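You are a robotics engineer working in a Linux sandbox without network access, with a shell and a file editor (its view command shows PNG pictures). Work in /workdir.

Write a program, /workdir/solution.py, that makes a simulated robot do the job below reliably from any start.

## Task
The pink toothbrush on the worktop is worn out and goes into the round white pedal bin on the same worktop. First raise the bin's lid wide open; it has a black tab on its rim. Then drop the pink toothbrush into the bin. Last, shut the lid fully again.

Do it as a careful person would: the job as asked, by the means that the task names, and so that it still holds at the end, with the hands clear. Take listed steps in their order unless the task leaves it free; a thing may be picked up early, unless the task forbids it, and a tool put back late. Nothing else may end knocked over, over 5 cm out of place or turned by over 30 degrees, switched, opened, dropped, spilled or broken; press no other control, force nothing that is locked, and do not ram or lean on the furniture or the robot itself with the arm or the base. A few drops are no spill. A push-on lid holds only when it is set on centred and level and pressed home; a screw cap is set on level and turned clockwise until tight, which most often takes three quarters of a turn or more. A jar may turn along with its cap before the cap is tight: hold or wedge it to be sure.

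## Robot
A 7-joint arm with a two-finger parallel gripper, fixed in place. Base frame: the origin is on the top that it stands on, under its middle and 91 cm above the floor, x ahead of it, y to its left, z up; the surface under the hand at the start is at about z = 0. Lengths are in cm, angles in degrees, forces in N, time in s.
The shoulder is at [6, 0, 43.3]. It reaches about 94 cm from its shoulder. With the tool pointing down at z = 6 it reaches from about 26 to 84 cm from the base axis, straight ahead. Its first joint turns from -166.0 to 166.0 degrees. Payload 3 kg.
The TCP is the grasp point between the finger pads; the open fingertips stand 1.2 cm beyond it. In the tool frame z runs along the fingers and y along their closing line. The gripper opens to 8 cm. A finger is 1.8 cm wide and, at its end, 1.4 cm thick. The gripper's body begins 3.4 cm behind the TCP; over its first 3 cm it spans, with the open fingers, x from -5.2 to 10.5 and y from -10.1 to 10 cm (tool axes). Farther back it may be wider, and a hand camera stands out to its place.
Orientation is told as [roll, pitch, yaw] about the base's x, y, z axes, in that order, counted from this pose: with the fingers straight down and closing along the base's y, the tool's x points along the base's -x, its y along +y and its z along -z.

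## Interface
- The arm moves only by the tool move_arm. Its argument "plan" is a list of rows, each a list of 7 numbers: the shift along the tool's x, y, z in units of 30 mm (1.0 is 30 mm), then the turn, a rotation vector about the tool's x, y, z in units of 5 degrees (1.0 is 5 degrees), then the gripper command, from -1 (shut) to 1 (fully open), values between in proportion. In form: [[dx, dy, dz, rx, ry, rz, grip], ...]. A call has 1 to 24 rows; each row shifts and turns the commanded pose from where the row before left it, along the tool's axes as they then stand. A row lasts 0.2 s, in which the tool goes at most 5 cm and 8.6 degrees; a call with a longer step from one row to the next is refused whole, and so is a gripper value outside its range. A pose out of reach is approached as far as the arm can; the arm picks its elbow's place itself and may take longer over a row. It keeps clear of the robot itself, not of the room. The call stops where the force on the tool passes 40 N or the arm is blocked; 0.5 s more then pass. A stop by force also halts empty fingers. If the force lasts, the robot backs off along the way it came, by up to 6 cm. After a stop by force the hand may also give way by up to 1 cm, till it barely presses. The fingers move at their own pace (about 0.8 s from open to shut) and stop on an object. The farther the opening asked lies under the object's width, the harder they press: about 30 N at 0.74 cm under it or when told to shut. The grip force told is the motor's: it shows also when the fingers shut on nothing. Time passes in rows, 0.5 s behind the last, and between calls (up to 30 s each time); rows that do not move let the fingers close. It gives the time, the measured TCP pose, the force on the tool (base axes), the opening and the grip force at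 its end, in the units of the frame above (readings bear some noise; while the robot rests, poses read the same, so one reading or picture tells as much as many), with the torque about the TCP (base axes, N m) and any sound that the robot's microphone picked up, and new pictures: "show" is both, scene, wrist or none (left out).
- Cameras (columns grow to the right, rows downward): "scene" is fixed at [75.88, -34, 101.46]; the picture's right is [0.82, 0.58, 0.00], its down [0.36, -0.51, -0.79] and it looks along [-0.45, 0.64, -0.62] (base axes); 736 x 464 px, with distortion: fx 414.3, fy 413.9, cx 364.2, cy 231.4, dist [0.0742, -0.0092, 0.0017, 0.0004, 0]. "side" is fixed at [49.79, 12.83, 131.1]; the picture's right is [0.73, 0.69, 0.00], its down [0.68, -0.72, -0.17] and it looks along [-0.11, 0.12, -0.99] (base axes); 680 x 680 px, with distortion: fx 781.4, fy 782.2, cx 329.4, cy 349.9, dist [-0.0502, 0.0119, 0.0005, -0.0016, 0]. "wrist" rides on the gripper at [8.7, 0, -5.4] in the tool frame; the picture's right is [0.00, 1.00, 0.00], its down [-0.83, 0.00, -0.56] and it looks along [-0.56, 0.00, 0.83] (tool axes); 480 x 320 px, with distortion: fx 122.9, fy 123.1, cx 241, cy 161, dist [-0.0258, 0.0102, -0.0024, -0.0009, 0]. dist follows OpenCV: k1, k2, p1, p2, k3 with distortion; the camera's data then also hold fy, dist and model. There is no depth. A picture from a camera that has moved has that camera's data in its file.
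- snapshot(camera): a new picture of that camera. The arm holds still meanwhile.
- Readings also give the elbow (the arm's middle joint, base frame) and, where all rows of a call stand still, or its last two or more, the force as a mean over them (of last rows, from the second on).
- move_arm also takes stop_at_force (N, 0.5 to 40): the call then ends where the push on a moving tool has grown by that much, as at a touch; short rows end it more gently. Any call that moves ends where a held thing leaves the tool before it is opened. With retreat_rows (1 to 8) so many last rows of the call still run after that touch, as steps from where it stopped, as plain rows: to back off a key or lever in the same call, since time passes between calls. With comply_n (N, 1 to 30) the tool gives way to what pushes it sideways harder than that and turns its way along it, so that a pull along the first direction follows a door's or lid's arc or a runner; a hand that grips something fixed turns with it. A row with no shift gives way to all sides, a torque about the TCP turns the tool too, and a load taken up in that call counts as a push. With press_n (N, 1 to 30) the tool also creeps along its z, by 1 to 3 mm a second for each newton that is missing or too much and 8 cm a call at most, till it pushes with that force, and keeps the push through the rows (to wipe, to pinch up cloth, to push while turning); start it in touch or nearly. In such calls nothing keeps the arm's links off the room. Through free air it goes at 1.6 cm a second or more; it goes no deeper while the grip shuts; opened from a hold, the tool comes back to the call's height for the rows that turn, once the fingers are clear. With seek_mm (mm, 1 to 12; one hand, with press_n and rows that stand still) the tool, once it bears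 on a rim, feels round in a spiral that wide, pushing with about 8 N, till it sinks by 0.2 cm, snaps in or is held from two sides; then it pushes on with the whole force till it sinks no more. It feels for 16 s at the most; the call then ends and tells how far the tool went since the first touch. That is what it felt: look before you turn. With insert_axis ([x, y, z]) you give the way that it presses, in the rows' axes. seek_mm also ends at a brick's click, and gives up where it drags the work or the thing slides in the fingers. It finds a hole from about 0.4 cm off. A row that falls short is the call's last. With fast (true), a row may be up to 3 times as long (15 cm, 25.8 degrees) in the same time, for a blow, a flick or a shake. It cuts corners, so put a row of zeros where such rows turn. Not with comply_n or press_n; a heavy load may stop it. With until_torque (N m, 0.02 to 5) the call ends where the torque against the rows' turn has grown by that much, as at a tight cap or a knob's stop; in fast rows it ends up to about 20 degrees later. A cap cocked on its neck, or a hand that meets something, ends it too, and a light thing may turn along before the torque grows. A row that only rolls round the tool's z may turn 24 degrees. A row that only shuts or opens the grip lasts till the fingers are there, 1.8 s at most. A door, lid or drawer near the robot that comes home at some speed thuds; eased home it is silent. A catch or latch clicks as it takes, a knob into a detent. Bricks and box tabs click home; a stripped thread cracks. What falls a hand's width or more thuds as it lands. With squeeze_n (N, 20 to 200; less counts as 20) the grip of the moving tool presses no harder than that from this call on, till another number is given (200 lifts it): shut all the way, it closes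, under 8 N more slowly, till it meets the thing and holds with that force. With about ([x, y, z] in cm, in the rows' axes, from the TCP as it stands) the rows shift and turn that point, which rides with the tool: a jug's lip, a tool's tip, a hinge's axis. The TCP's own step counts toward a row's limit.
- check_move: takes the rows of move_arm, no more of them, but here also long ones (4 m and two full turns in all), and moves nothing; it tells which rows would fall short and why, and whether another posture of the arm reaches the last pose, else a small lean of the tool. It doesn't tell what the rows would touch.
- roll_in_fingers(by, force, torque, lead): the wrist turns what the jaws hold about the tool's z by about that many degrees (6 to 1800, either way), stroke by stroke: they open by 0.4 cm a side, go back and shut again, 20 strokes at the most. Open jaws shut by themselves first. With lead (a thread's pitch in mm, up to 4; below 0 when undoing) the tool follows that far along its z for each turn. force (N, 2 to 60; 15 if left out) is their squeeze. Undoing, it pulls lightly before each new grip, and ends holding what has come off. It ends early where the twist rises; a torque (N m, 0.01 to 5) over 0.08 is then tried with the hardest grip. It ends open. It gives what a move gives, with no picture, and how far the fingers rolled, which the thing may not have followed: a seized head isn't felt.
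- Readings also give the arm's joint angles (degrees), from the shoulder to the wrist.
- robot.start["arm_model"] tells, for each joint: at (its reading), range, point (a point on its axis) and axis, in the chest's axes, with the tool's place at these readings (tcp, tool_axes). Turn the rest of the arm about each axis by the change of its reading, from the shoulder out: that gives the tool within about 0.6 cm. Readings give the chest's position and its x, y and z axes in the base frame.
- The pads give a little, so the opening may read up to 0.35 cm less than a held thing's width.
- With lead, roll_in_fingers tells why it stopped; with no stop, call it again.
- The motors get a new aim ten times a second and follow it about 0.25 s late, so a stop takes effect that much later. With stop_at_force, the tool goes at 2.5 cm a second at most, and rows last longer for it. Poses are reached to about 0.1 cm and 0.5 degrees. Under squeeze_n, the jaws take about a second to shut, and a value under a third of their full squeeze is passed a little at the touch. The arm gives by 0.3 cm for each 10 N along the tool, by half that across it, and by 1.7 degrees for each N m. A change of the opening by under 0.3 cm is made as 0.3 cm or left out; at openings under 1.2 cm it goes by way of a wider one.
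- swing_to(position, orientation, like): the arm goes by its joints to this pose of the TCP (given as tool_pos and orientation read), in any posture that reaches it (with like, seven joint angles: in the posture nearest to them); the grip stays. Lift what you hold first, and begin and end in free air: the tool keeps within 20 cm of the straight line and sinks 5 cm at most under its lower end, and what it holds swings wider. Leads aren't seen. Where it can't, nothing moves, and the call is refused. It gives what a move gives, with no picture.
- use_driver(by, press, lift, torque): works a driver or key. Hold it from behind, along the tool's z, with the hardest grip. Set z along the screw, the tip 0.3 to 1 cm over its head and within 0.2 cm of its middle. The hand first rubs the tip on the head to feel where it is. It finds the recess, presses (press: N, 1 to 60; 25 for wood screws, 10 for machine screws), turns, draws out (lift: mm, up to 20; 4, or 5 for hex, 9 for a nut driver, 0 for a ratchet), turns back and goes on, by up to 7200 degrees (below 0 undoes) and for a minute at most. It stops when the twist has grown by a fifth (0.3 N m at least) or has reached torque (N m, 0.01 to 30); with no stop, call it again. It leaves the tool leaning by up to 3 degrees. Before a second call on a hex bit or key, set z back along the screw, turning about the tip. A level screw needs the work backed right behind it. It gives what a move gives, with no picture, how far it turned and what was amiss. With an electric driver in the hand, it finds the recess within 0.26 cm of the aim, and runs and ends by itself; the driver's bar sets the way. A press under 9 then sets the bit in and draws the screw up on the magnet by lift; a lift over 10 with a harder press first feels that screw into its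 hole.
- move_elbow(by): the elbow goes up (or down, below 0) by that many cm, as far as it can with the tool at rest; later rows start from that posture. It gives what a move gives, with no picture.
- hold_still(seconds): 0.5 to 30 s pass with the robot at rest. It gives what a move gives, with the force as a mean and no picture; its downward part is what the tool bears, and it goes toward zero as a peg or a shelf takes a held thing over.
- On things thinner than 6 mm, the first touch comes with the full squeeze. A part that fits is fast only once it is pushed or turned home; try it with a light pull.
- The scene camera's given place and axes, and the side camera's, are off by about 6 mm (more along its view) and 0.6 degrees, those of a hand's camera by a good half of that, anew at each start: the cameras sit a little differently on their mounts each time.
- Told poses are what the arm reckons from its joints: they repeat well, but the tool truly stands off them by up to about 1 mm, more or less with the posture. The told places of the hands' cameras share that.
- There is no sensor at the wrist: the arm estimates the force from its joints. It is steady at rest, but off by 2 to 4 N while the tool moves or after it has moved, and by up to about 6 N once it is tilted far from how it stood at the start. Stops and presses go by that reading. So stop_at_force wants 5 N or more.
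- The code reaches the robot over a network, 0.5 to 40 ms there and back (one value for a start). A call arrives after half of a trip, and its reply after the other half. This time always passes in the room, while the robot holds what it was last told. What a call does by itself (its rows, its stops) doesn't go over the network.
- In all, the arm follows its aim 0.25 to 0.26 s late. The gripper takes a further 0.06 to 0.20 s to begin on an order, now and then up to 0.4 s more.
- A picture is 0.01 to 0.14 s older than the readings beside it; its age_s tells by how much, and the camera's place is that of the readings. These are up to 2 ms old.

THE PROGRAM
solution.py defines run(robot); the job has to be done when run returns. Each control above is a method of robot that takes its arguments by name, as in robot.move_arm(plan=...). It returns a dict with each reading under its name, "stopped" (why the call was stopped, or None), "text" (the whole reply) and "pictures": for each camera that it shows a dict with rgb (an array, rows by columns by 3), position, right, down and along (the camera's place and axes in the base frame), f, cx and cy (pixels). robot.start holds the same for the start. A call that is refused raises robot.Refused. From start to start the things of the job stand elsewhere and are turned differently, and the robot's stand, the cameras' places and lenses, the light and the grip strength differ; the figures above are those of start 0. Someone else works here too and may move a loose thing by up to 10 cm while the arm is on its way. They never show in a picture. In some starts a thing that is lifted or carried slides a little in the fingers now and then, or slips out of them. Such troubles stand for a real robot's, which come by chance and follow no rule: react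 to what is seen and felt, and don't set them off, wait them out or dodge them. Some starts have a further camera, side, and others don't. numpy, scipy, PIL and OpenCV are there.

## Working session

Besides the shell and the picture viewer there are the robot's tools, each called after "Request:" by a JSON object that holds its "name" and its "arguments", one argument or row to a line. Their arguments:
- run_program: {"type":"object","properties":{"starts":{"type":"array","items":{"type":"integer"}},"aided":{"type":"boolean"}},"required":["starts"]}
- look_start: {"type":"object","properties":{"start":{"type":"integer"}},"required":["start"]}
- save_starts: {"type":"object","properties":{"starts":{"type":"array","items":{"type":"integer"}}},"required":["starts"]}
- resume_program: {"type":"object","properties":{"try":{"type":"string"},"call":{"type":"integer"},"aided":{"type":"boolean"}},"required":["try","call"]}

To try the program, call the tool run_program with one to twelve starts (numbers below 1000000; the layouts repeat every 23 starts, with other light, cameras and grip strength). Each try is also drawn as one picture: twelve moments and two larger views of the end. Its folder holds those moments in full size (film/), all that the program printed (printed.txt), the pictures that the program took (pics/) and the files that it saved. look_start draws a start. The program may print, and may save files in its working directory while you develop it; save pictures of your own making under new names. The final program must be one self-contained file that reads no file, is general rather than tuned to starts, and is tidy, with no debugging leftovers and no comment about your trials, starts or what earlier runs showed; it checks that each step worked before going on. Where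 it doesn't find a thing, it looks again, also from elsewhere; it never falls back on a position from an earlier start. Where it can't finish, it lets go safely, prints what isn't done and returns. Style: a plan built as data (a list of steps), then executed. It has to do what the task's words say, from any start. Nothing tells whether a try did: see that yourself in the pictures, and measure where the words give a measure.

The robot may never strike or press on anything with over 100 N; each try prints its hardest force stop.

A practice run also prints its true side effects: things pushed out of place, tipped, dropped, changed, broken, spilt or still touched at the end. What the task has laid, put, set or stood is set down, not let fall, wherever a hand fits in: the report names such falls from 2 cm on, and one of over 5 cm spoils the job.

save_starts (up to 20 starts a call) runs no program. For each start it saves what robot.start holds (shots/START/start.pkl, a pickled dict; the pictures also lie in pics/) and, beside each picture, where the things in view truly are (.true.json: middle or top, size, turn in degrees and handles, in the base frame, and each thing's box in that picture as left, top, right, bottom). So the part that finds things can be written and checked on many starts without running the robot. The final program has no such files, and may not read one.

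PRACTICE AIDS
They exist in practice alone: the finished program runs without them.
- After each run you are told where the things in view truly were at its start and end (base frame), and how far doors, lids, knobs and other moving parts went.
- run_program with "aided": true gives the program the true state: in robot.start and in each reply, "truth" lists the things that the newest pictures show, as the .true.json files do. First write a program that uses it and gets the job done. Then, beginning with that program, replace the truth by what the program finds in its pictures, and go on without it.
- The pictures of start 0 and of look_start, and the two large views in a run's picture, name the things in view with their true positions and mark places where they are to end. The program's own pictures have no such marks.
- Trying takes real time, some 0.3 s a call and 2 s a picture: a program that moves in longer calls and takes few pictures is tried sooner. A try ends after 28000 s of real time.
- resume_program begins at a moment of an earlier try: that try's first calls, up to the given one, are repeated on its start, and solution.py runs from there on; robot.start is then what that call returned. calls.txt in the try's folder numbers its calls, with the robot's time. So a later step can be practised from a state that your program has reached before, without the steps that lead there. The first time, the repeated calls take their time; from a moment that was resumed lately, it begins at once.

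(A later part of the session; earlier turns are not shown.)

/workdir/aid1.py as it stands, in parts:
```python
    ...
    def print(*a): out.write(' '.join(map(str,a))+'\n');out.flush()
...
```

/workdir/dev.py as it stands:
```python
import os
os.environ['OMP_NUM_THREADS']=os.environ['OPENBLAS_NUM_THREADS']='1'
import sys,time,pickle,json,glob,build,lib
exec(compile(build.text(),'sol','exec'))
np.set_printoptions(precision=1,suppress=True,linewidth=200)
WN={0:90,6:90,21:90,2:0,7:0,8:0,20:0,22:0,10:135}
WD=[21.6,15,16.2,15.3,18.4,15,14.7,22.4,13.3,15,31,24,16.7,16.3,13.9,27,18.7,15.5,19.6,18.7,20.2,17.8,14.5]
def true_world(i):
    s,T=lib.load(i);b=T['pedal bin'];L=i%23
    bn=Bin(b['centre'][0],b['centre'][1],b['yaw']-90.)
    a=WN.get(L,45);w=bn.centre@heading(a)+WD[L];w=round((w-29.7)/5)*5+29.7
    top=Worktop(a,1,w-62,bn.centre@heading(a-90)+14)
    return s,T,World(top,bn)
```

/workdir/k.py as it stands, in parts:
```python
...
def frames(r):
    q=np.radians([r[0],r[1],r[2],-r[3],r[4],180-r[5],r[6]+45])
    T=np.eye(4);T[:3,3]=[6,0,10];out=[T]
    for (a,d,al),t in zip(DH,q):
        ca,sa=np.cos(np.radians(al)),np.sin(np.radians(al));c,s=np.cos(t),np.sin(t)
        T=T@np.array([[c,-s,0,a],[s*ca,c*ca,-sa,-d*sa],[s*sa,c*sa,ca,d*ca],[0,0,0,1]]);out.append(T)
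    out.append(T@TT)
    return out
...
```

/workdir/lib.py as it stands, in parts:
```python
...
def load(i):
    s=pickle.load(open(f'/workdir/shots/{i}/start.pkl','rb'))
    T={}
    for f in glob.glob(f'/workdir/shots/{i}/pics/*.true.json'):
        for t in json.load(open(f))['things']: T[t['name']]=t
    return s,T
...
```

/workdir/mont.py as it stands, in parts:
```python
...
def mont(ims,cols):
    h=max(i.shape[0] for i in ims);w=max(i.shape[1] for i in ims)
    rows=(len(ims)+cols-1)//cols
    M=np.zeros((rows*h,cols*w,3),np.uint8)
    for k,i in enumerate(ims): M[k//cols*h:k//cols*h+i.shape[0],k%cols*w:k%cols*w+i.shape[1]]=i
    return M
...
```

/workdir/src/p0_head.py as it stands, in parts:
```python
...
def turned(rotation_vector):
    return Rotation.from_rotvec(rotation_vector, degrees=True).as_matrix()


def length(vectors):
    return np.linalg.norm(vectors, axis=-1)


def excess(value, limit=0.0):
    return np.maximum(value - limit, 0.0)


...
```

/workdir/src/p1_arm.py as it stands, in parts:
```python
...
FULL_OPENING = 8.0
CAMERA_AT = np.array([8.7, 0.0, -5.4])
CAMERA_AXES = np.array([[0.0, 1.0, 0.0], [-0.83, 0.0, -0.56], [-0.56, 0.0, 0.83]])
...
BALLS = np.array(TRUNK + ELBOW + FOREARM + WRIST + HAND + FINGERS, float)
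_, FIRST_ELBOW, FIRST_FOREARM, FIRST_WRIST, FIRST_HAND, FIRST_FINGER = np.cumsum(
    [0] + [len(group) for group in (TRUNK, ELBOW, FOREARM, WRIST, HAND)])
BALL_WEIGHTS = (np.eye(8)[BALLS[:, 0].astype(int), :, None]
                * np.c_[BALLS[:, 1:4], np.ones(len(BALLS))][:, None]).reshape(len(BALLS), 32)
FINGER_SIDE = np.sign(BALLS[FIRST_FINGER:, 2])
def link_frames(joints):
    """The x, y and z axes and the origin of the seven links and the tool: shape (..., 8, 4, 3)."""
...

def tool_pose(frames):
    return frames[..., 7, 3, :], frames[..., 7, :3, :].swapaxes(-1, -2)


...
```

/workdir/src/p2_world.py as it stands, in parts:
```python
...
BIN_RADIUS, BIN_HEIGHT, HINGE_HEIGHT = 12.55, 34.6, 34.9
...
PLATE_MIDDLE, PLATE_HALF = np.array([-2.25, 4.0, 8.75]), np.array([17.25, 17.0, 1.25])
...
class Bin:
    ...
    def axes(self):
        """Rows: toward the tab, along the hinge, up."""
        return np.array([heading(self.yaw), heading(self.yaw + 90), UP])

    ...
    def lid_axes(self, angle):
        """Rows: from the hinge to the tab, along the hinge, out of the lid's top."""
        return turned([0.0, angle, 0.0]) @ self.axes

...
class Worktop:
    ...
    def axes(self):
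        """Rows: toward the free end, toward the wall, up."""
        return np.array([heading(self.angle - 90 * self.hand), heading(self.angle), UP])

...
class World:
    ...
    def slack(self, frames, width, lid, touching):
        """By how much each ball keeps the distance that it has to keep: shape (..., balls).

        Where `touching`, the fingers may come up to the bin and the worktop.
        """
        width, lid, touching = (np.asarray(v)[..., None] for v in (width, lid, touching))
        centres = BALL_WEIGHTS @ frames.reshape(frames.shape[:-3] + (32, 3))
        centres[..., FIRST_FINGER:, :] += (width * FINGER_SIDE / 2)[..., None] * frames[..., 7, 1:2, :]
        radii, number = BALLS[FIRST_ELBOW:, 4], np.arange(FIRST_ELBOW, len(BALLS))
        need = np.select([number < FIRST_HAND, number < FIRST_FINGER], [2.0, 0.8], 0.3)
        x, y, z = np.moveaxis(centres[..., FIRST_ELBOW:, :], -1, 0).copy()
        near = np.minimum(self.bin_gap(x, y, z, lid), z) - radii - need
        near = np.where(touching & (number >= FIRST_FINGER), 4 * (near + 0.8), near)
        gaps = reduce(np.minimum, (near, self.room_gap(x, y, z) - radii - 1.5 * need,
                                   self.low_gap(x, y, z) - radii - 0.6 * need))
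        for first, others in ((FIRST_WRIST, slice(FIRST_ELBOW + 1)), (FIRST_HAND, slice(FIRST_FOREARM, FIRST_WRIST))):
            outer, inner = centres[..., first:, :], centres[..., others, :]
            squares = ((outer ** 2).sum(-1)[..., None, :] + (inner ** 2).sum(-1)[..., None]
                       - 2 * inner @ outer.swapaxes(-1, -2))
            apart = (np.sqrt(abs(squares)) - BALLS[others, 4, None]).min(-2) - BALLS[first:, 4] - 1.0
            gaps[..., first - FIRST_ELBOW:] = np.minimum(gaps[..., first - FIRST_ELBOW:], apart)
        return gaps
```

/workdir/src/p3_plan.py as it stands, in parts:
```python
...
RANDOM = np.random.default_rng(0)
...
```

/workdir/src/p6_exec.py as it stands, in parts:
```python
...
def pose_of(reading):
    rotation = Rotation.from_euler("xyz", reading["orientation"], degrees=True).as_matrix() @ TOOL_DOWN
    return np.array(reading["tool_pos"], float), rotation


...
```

View /tmp/a.png

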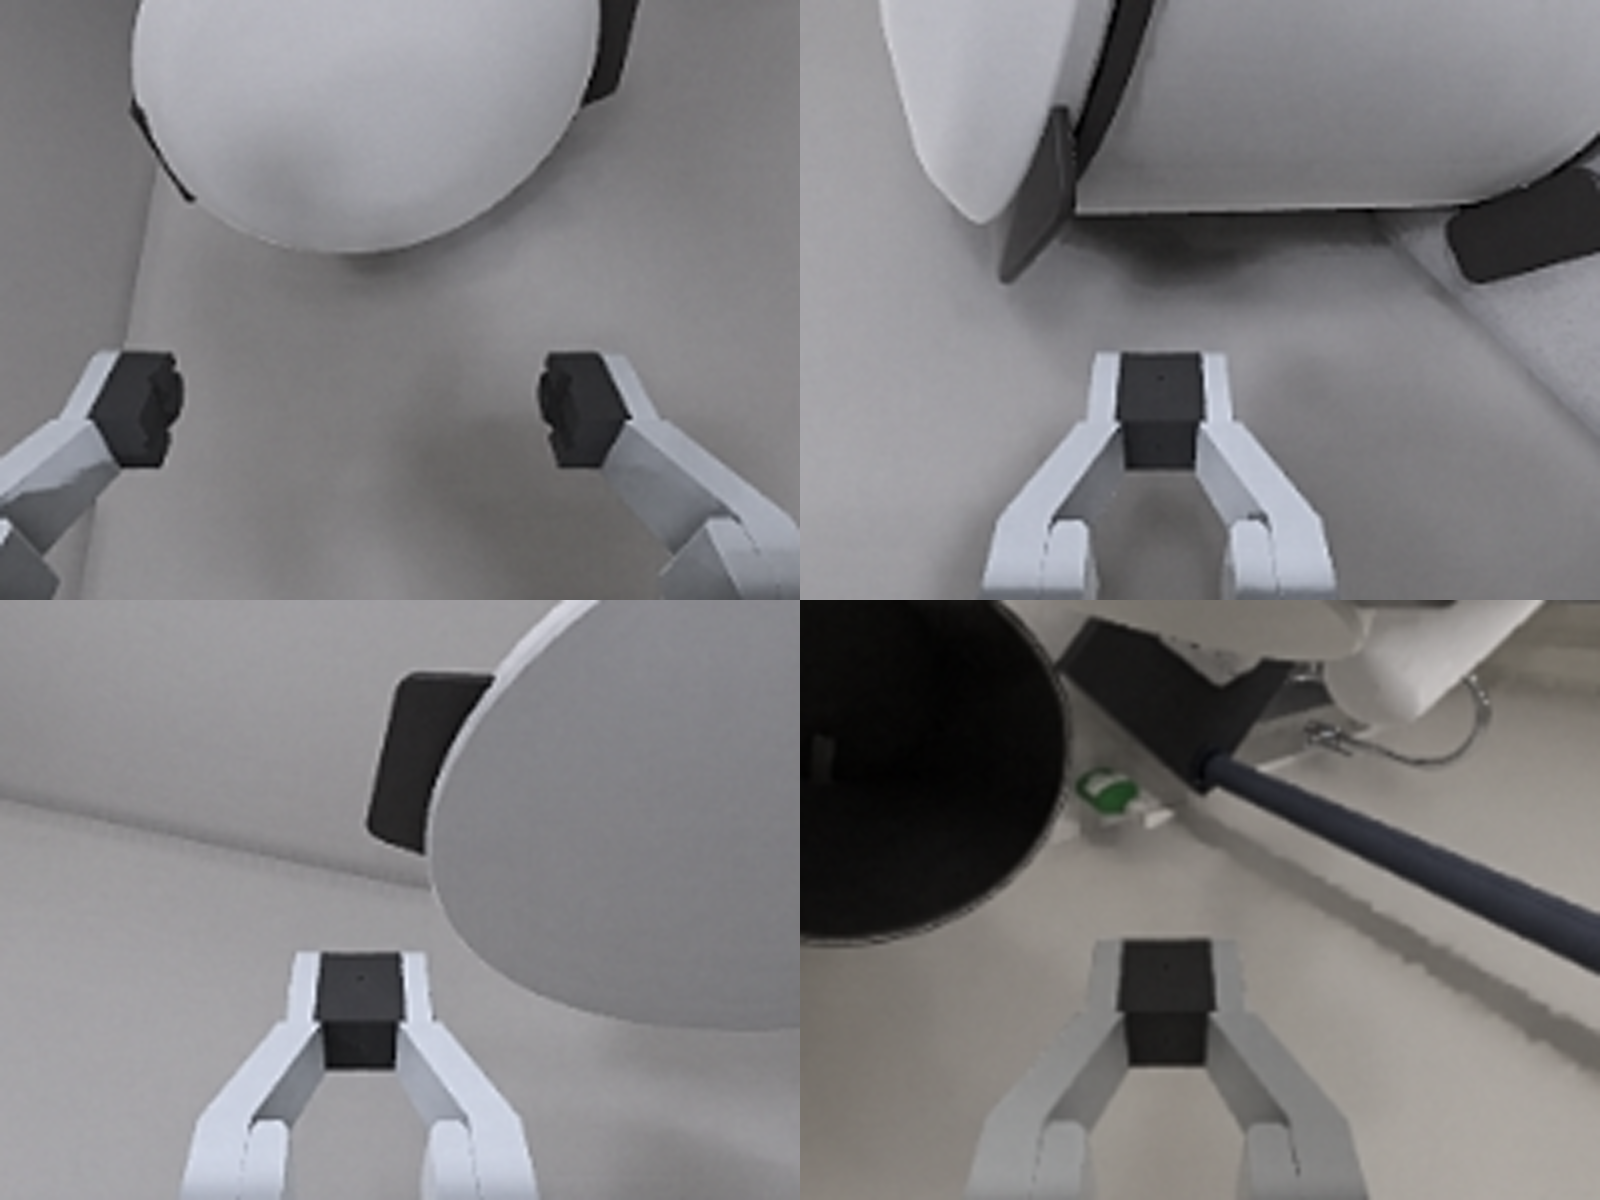

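```bash
cd /workdir; cat > src/p5a_view.py <<'E'


# ---------------------------------------------------------------- pictures

# A convex piece: its bounds along x, y and z; with a radius it is round, and narrows upward by its taper.
Piece = namedtuple("Piece", "dark x y z radius taper", defaults=(None, 0.0))


def depth_to(piece, origin, rays):
    """How far along each ray it meets a piece, or infinity. Origin and rays have their coordinate first."""
    with np.errstate(divide="ignore", invalid="ignore"):
        spans = [[(bound - start) / ray for bound in bounds]
                 for start, ray, bounds in zip(origin, rays, (piece.x, piece.y, piece.z)) if bounds]
        if piece.radius:
            square = rays[0] ** 2 + rays[1] ** 2
            middle = -(origin[0] * rays[0] + origin[1] * rays[1] + piece.taper / 2 * rays[2]) / square
            outside = origin[0] ** 2 + origin[1] ** 2 + piece.taper * origin[2] - piece.radius ** 2
            half = np.sqrt(middle ** 2 - outside / square)
            spans.append((middle - half, middle + half))
    enter = reduce(np.maximum, [np.minimum(*span) for span in spans])
    leave = reduce(np.minimum, [np.maximum(*span) for span in spans])
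    return np.where((enter < leave) & (enter > 0), enter, np.float32(np.inf))


def cast(groups):
    """Which rays first meet a dark piece and which a light one; a group is pieces, an origin and rays."""
    depths = [np.inf, np.inf]
    for pieces, origin, rays in groups:
        for piece in pieces:
            depths[piece.dark] = np.minimum(depths[piece.dark], depth_to(piece, origin, rays))
    return depths[1] < depths[0], depths[0] < depths[1]


def dark_edges(grey):
    """Up to 1 on the dark side of a strong edge, down to -1 on its light side, and 0 far from one."""
    grey = cv2.GaussianBlur(grey, (0, 0), 0.6)
    window = cv2.getStructuringElement(cv2.MORPH_ELLIPSE, (11, 11))
    high, low = cv2.dilate(grey, window) + 2, cv2.erode(grey, window) + 2
    strength = np.clip((1 - low / high - 0.25) / 0.25, 0, 1)
    low = np.maximum(low, 0.2 * high)
    return strength * np.clip(4 * (low + 0.42 * (high - low) - grey - 2) / (high - low + 1), -1, 1)


class View:
    """A picture freed of its lens distortion, with the direction in which each pixel looks."""

    def __init__(self, picture, reading):
        self.origin = np.array(picture["position"], float)
        self.axes = np.array([picture[name] for name in ("right", "down", "along")], float)
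        self.focal = np.array([picture["f"], picture.get("fy", picture["f"])])
        self.middle = np.array([picture["cx"], picture["cy"]])
        self.size = np.array(picture["rgb"].shape[1::-1])
        lens = np.r_[np.c_[np.diag(self.focal), self.middle], [[0, 0, 1]]]
        source = cv2.initUndistortRectifyMap(lens, np.array(picture.get("dist", [0.0] * 5)), None, lens,
                                             self.size.tolist(), cv2.CV_32FC2)[0]
        self.rgb = cv2.remap(picture["rgb"], source, None, cv2.INTER_CUBIC,
                             borderMode=cv2.BORDER_REPLICATE).astype(np.float32)
        self.grey = self.rgb.mean(2)
        self.edges = dark_edges(self.grey)
        pixels = np.dstack(np.meshgrid(*map(np.arange, self.size)))
        rays = ((pixels - self.middle) / self.focal) @ self.axes[:2] + self.axes[2]
        self.rays = (rays / length(rays)[..., None]).astype(np.float32)
        self.free = ((source > 0) & (source < self.size - 1)).all(-1) & ~self.covered_by_robot(reading)

    def within(self, centre, radius):
        """The pixels that a ball covers."""
        distance = length(centre - self.origin)
        limit = np.sqrt(1 - (radius / distance) ** 2) if distance > radius else -1.0
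        return self.rays @ ((centre - self.origin) / distance).astype(np.float32) > limit

    def covered_by_robot(self, reading):
        centres = ball_centres(link_frames(np.array(reading["joint angles"], float)), reading["gripper_width"])
        balls = [self.within(centre, radius + 0.3 + 0.008 * length(centre - self.origin))
                 for centre, radius in zip(centres, BALLS[:, 4]) if length(centre - self.origin) > radius + 3]
        plate = Piece(True, *zip(PLATE_MIDDLE - PLATE_HALF - 1, PLATE_MIDDLE + PLATE_HALF + 1))
        return np.any(balls, 0) | np.isfinite(depth_to(plate, self.origin, np.moveaxis(self.rays, -1, 0)))

    def sample(self, image, points):
        """The image's values where points appear; not a number where they are out of the picture."""
        local = (points - self.origin) @ self.axes.T
        pixels = local[..., :2] / np.maximum(local[..., 2:], 1e-6) * self.focal + self.middle
        return ndimage.map_coordinates(image, np.moveaxis(pixels[..., ::-1], -1, 0), np.float32, 1, cval=np.nan)

    def evidence(self, region, count):
        """Some of a region's rays that pass near an edge, and how much each speaks for a dark piece."""
        chosen = np.flatnonzero(region & (abs(self.edges) > 0.15))
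        share = max(len(chosen) / count, 1.0)
        chosen = RANDOM.permutation(chosen)[:count]
        return self.rays.reshape(-1, 3)[chosen], share * self.edges.ravel()[chosen]


def climb(score, guess, spread, rounds=10, count=60):
    """A random search that closes in on the values with the best score; gives them and that score."""
    guess, shape = np.array(guess, float), np.diag(spread)
    for _ in range(rounds):
        tries = np.r_[[guess], guess + RANDOM.normal(size=(count, len(guess))) @ shape]
        scores = score(tries)
        best = tries[np.argsort(-scores)[:count // 6]]
        guess, gathered = best[0], best - best.mean(0)
        sizes, directions = np.linalg.eigh(0.3 * shape.T @ shape + 0.7 * gathered.T @ gathered / len(best))
        shape = (directions * np.sqrt(excess(sizes))).T
    return guess, scores.max()


def camera_error(view, reading):
    """How far the hand camera sits from its told place, in the tool's axes, as the dark finger pads show."""
    position, rotation = pose_of(reading)
    half = reading["gripper_width"] / 2
    pads = [Piece(True, PAD_X, (side * half, side * (half + PAD_THICKNESS)), PAD_Z) for side in (-1, 1)]
    near = [view.within(position + side * (half + 0.4) * rotation[:, 1], 2.4) for side in (-1, 1)]
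    rays, weights = view.evidence(np.any(near, 0), 3000)

    def score(errors):
        origins = (view.origin - position) @ rotation + errors
        return cast([(pads, origins.T[..., None], (rays @ rotation).T)])[0] @ weights

    return climb(score, np.zeros(3), [0.3] * 3, 12, 120)[0]
E
python - <<'E'
import re
p='/workdir/src/p1_arm.py';s=open(p).read()
s=s.replace('''CAMERA_AT = np.array([8.7, 0.0, -5.4])''','''PAD_X, PAD_Z, PAD_THICKNESS = (-0.9, 0.9), (-0.6, 1.2), 0.75
CAMERA_AT = np.array([8.7, 0.0, -5.4])''')
s=s.replace('''def tool_pose(frames):''','''def ball_centres(frames, width):
    centres = BALL_WEIGHTS @ frames.reshape(frames.shape[:-3] + (32, 3))
    centres[..., FIRST_FINGER:, :] += np.multiply.outer(width, FINGER_SIDE / 2)[..., None] * frames[..., 7, 1:2, :]
    return centres


def tool_pose(frames):''')
open(p,'w').write(s)
p='/workdir/src/p2_world.py';s=open(p).read()
s=s.replace('''        width, lid, touching = (np.asarray(v)[..., None] for v in (width, lid, touching))
        centres = BALL_WEIGHTS @ frames.reshape(frames.shape[:-3] + (32, 3))
        centres[..., FIRST_FINGER:, :] += (width * FINGER_SIDE / 2)[..., None] * frames[..., 7, 1:2, :]
''','''        lid, touching = np.asarray(lid)[..., None], np.asarray(touching)[..., None]
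        centres = ball_centres(frames, width)
''')
open(p,'w').write(s)
E
cat > t_cam.py <<'E'
from dev import *
import dev
np.set_printoptions(precision=2)
t=time.time();V=[]
for i in range(100):
    s,T=lib.load(i);V.append((View(s['pictures']['wrist'],s),s))
print(time.time()-t)
t=time.time();E=np.array([camera_error(v,s) for v,s in V]);print(time.time()-t)
E2=np.array([camera_error(v,s) for v,s in V])
print(E.mean(0),E.std(0),abs(E).max(0),abs(E-E2).max(0),(E-E2).std(0))
ims=[]
for (v,s),e in list(zip(V,E))[:24]:
    p,R=pose_of(s);h=4
    pads=[Piece(True, PAD_X, (side * h, side * (h + PAD_THICKNESS)), PAD_Z) for side in (-1, 1)]
    d=cast([(pads,(v.origin-p)@R+e,np.moveaxis(v.rays@R,-1,0))])[0]
    im=cv2.resize(v.rgb[185:245,150:330,::-1].astype(np.uint8),None,fx=3,fy=3,interpolation=cv2.INTER_CUBIC);d=cv2.resize(d[185:245,150:330].astype(np.float32),None,fx=3,fy=3)>.5
    cv2.drawContours(im,cv2.findContours(d.astype(np.uint8),1,1)[0],-1,(0,0,255),1);ims.append(im)
cv2.imwrite('/tmp/a.png',lib.mont(ims,3))
E
python t_cam.py
```

```text
3.5133869647979736
28.154764890670776
[-0.21  0.01  0.01] [0.27 0.22 0.32] [0.78 0.64 0.93] [0.81 0.4  0.38] [0.08 0.04 0.04]
```

View /tmp/a.png

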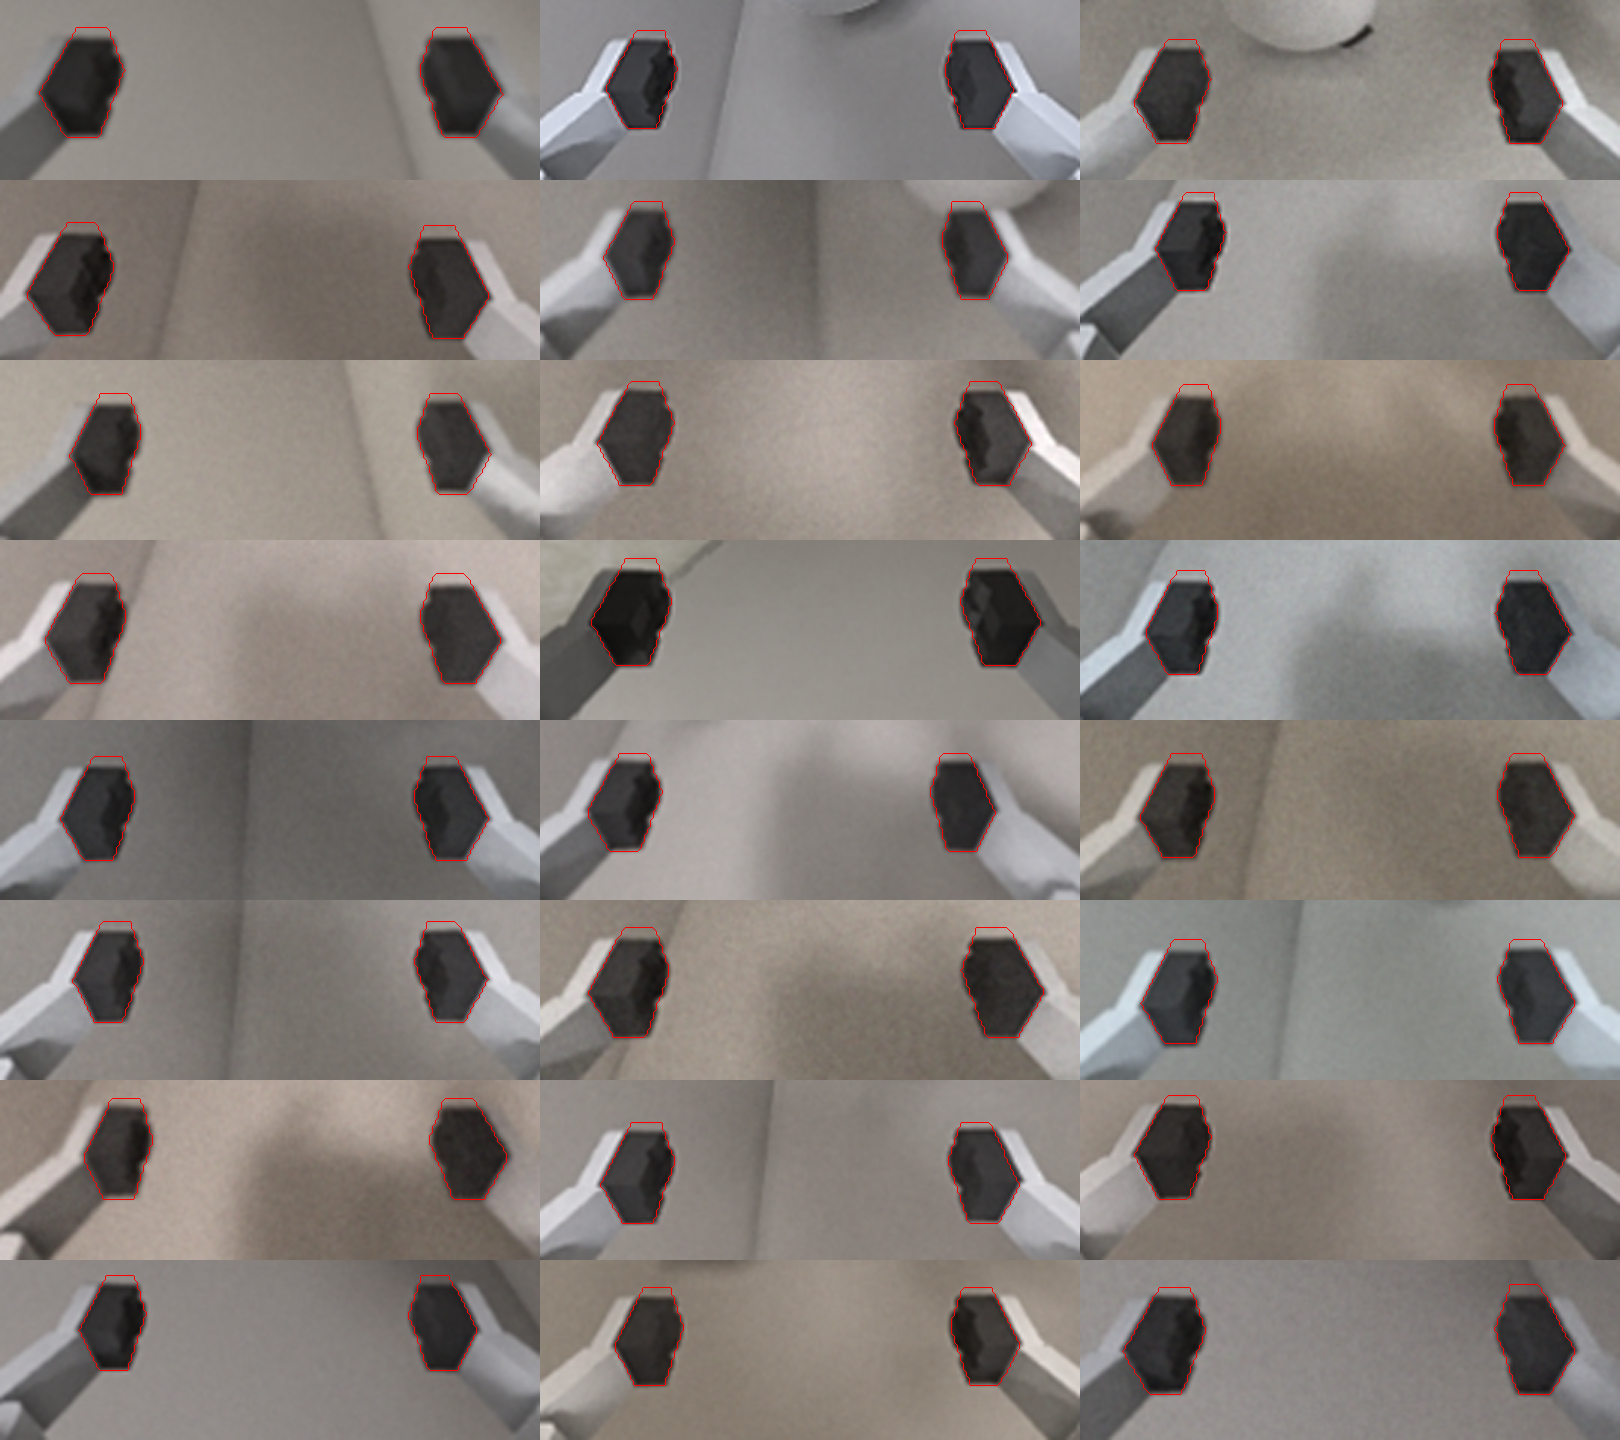

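```bash
cd /workdir; python - <<'E'
p='/workdir/src/p5a_view.py';s=open(p).read()
s=s.replace('''    for pieces, origin, rays in groups:
''','''    for pieces, origin, rays in groups:
        origin, rays = (np.ascontiguousarray(part, np.float32) for part in (origin, rays))
''')
open(p,'w').write(s)
E
cat > t_cam2.py <<'E'
from dev import *
np.set_printoptions(precision=3)
V=[]
for i in range(100):
    s,T=lib.load(i);V.append((View(s['pictures']['wrist'],s),s))
D=[]
for v,s in V:
    p,R=pose_of(s)
    near=[v.within(p+side*4.4*R[:,1],2.4) for side in(-1,1)]
    rays,w=v.evidence(np.any(near,0),3000);D.append(((v.origin-p)@R,(rays@R).T,w))
g=np.array([-.85,.85,-.85,.85,0,.75])
def pads(g): return [Piece(True,(float(g[0]),float(g[1])),(side*float(4+g[4]),side*float(4+g[5])),(float(g[2]),float(g[3]))) for side in(-1,1)]
for it in range(3):
    t=time.time()
    E=np.array([climb(lambda e:cast([(pads(g),(o+e).T[...,None],r)])[0]@w,np.zeros(3),[.3]*3,12,120)[0] for o,r,w in D])
    print(E.mean(0),np.median(E,0),E.std(0),time.time()-t);E-=E.mean(0)
    O=np.concatenate([np.tile((o+e)[:,None],(1,len(w))) for (o,r,w),e in zip(D,E)][:50],1);Rr=np.concatenate([d[1] for d in D[:50]],1);W=np.concatenate([d[2] for d in D[:50]])
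    g,sc=climb(lambda G:np.array([cast([(pads(x),O,Rr)])[0]@W for x in G]),g,[.06]*6,12,60);print(g,sc/50)
E
python t_cam2.py
```

```text
[-0.218  0.013 -0.243] [-0.186  0.031 -0.222] [0.276 0.216 0.326] 9.088929653167725
[-0.782  0.855 -0.554  1.007 -0.008  0.895] 587.06244
[-0.031  0.013 -0.064] [-0.021  0.024 -0.041] [0.28  0.219 0.331] 8.304242610931396
[-0.702  0.977 -0.518  0.993 -0.043  0.85 ] 623.82947
[0.003 0.012 0.001] [0.016 0.034 0.026] [0.278 0.218 0.329] 3.6432082653045654
[-0.715  0.939 -0.514  1.02  -0.027  0.866] 624.569
```

```bash
cd /workdir; sed -i 's/^PAD_X, PAD_Z, PAD_THICKNESS = .*/PAD_X, PAD_Z, PAD_THICKNESS = (-0.72, 0.94), (-0.51, 1.02), 0.87/' src/p1_arm.py
cat > t_dims.py <<'E'
from dev import *
np.set_printoptions(precision=2)
RUNS=[f'012_start{i}' for i in (1,2,3,5,6,8,13,17,20,22)]+[f'015_start{i}' for i in (9,10,13,14,20)]+['011_start19']
def tb(T):
    b=T['pedal bin'];return Bin(b['centre'][0],b['centre'][1],b['yaw']-90.,T['pedal bin lid']['now'])
names='footR footZ bodyR ringR ringZ0 ringZ1 pedX0 pedX1 pedY pedZ0 pedZ1 hinX0 hinX1 hinY hinZ0 hinZ1 lidR lidZ0 lidZ1 tabX1 tabY tabZ0 tabZ1 domeH'.split()
G0=np.array([12.7,2.2,12.5,12.7,33.7,34.7,12.7,17.7,4,3.2,3.9,-13.5,-11,3.5,31,35.5,12.6,-.15,1.6,14.6,3.6,-.15,.6,3.9])
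def model(g):
    d=dict(zip(names,map(float,g)));globals().update(d);k=lidR**2/(domeH-lidZ1)
    body=[Piece(True,None,None,(0,footZ),footR),Piece(False,None,None,(footZ,ringZ0),bodyR),Piece(True,None,None,(ringZ0,ringZ1),ringR),
      Piece(True,(pedX0,pedX1),(-pedY,pedY),(pedZ0,pedZ1)),Piece(True,(hinX0,hinX1),(-hinY,hinY),(hinZ0,hinZ1))]
    lid=[Piece(False,None,None,(lidZ0,lidZ1),lidR),Piece(False,None,None,(lidZ1,domeH),(k*domeH)**.5,k),Piece(True,(11,tabX1),(-tabY,tabY),(tabZ0,tabZ1))]
    return body,lid
def local(b,o,r):
    A=b.lid_axes(b.lid)
    return (o-b.centre)@b.axes.T,r@b.axes.T,(o-b.hinge)@A.T-[BIN_RADIUS,0,0],r@A.T
def load():
  R=[]
  for run in RUNS:
    s,_=lib.load(int(run.split('start')[1]));e=camera_error(View(s['pictures']['wrist'],s),s);L=[]
    for x in pickle.load(open(f'runs/{run}/log.pkl','rb')):
        if x['tag'] in('survey','bin','preopen','opened','inside','preclose','closed'):
            v=View(x['pics']['wrist'],x['reading']);b=tb(x['truth'])
            o,r,o2,r2=local(b,v.origin+pose_of(x['reading'])[1]@e,v.rays);body,lid=model(G0)
            d=cast([(body,o,np.moveaxis(r,-1,0)),(lid,o2,np.moveaxis(r2,-1,0))])[0]
            rays,w=v.evidence(v.free&ndimage.binary_dilation(d,iterations=8),1500)
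            L.append((v,b,pose_of(x['reading'])[1],rays,w,x['tag']))
    R.append((run,e,L))
  return R
def stack(L,e):
    out=[]
    for v,b,R,rays,w,_ in L:
        o,r,o2,r2=local(b,v.origin+R@e[:3],rays@(R@turned(e[3:])@R.T).T)
        out.append(np.c_[np.tile(o,(len(w),1)),r,np.tile(o2,(len(w),1)),r2,w])
    return np.ascontiguousarray(np.concatenate(out).T,np.float32)
def sc(S,m): return cast([(m[0],S[0:3],S[3:6]),(m[1],S[6:9],S[9:12])])[0]@S[12]
if __name__=='__main__':
  R=load();g=G0;E=[np.r_[e,0,0,0] for _,e,_ in R]
  for it in range(3):
    S=np.concatenate([stack(L,e) for (_,_,L),e in zip(R,E)],1)
    for rep in range(3):
      for k in range(len(g)):
        st=np.linspace(-1,1,9)*[.6,.25,.1][rep]*(1 if it==0 else .6);ss=[sc(S,model(g+x*np.eye(len(g))[k]))-abs(x)*5 for x in st];g=g+st[np.argmax(ss)]*np.eye(len(g))[k]
    print(dict(zip(names,g.round(2).tolist())),max(ss),flush=True)
    m=model(g)
    E=[climb(lambda X:np.array([sc(stack(L,x),m) for x in X]),e,[.1]*3+[.3]*3,10,48)[0] for (_,_,L),e in zip(R,E)]
  D=np.array([e-np.r_[p,0,0,0] for e,(_,p,_) in zip(E,R)]);print(D,D.mean(0),D.std(0))
  pickle.dump((g,E),open('/tmp/dims.pkl','wb'))
E
time python t_dims.py
```

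```text
{'footR': 12.52, 'footZ': 2.6, 'bodyR': 12.2, 'ringR': 11.99, 'ringZ0': 33.64, 'ringZ1': 34.51, 'pedX0': 12.25, 'pedX1': 17.46, 'pedY': 4.6, 'pedZ0': 3.6, 'pedZ1': 3.88, 'hinX0': -12.65, 'hinX1': -11.26, 'hinY': 3.44, 'hinZ0': 31.89, 'hinZ1': 35.74, 'lidR': 12.45, 'lidZ0': -0.15, 'lidZ1': 0.78, 'tabX1': 14.27, 'tabY': 3.56, 'tabZ0': 0.21, 'tabZ1': 0.64, 'domeH': 3.8} 94710.671875
{'footR': 12.52, 'footZ': 2.51, 'bodyR': 12.2, 'ringR': 11.99, 'ringZ0': 33.64, 'ringZ1': 34.51, 'pedX0': 12.32, 'pedX1': 17.39, 'pedY': 4.6, 'pedZ0': 3.58, 'pedZ1': 3.99, 'hinX0': -12.56, 'hinX1': -11.17, 'hinY': 3.44, 'hinZ0': 31.92, 'hinZ1': 35.74, 'lidR': 12.45, 'lidZ0': -0.15, 'lidZ1': 0.78, 'tabX1': 14.31, 'tabY': 3.56, 'tabZ0': 0.21, 'tabZ1': 0.62, 'domeH': 3.23} 102483.8484375
{'footR': 12.52, 'footZ': 2.5, 'bodyR': 12.2, 'ringR': 11.99, 'ringZ0': 33.64, 'ringZ1': 34.51, 'pedX0': 12.32, 'pedX1': 17.39, 'pedY': 4.6, 'pedZ0': 3.58, 'pedZ1': 3.99, 'hinX0': -12.56, 'hinX1': -11.35, 'hinY': 3.44, 'hinZ0': 31.92, 'hinZ1': 35.74, 'lidR': 12.45, 'lidZ0': -0.15, 'lidZ1': 0.78, 'tabX1': 14.31, 'tabY': 3.56, 'tabZ0': 0.21, 'tabZ1': 0.62, 'domeH': 2.81} 102748.034375
[[ 0.02 -0.06  0.06 -0.25 -0.   -0.34]
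 [-0.14 -0.01 -0.02  0.13  0.49 -0.27]
 [-0.02 -0.07 -0.11  0.29 -0.12 -0.33]
 [ 0.15 -0.06  0.02  0.04 -0.39 -0.21]
 [ 0.19  0.02 -0.03 -0.42 -0.28  0.22]
 [ 0.1   0.02 -0.13  0.23  0.13 -0.39]
 [-0.09 -0.22  0.17 -0.66 -0.21 -0.45]
 [-0.21  0.03  0.03 -0.47  0.05  0.22]
 [-0.07 -0.11 -0.29 -0.09  0.3  -0.38]
 [ 0.07 -0.05 -0.06 -0.21 -0.05 -0.03]
 [-0.01 -0.17 -0.09 -0.04  0.13 -0.58]
 [ 0.26  0.05  0.04  0.13 -0.38  0.96]
 [ 0.1  -0.09 -0.05 -0.29 -0.31 -0.15]
 [ 0.31  0.1  -0.04  0.02 -0.6   0.4 ]
 [-0.07 -0.1  -0.16 -0.04  0.26 -0.23]
 [ 0.03 -0.03 -0.15 -0.45  0.08 -0.06]] [ 0.04 -0.05 -0.05 -0.13 -0.06 -0.1 ] [0.14 0.08 0.1  0.27 0.28 0.38]
real	0m54.471s
user	0m54.000s
sys	0m0.359s
```

```bash
cd /workdir; cat > t_dims2.py <<'E'
from t_dims import *
import t_dims
t_dims.RUNS[:]=[t_dims.RUNS[i] for i in (0,2,5,11)];R=load();g,E=pickle.load(open('/tmp/dims.pkl','rb'));E=[E[i] for i in (0,2,5,11)];ims=[]
for (run,_,L),e in zip(R,E):
  for v,b,Rr,rays,w,tag in L:
    if (run[4:],tag) not in [('start1','preopen'),('start3','preopen'),('start3','preclose'),('start8','preopen'),('start8','opened'),('start10','opened'),('start10','preopen'),('start1','survey')]: continue
    o,r,o2,r2=local(b,v.origin+Rr@e[:3],v.rays@(Rr@turned(e[3:])@Rr.T).T);body,lid=model(g)
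    D=cast([(body,o,np.moveaxis(r,-1,0)),(lid,o2,np.moveaxis(r2,-1,0))])
    im=cv2.resize(np.clip(v.rgb[:,:,::-1]*1.3,0,255).astype(np.uint8),None,fx=2.4,fy=2.4,interpolation=cv2.INTER_CUBIC)
    for d,c in ((D[1],(0,255,0)),(D[0],(0,0,255)),(~v.free,(255,0,0))):
        cv2.drawContours(im,cv2.findContours((cv2.resize(d.astype(np.float32),None,fx=2.4,fy=2.4)>.5).astype(np.uint8),1,1)[0],-1,c,1)
    ims.append(im[:640,:960])
cv2.imwrite('/tmp/a.png',lib.mont(ims[:6],2))
E
python t_dims2.py
```

```text
(no output)
```

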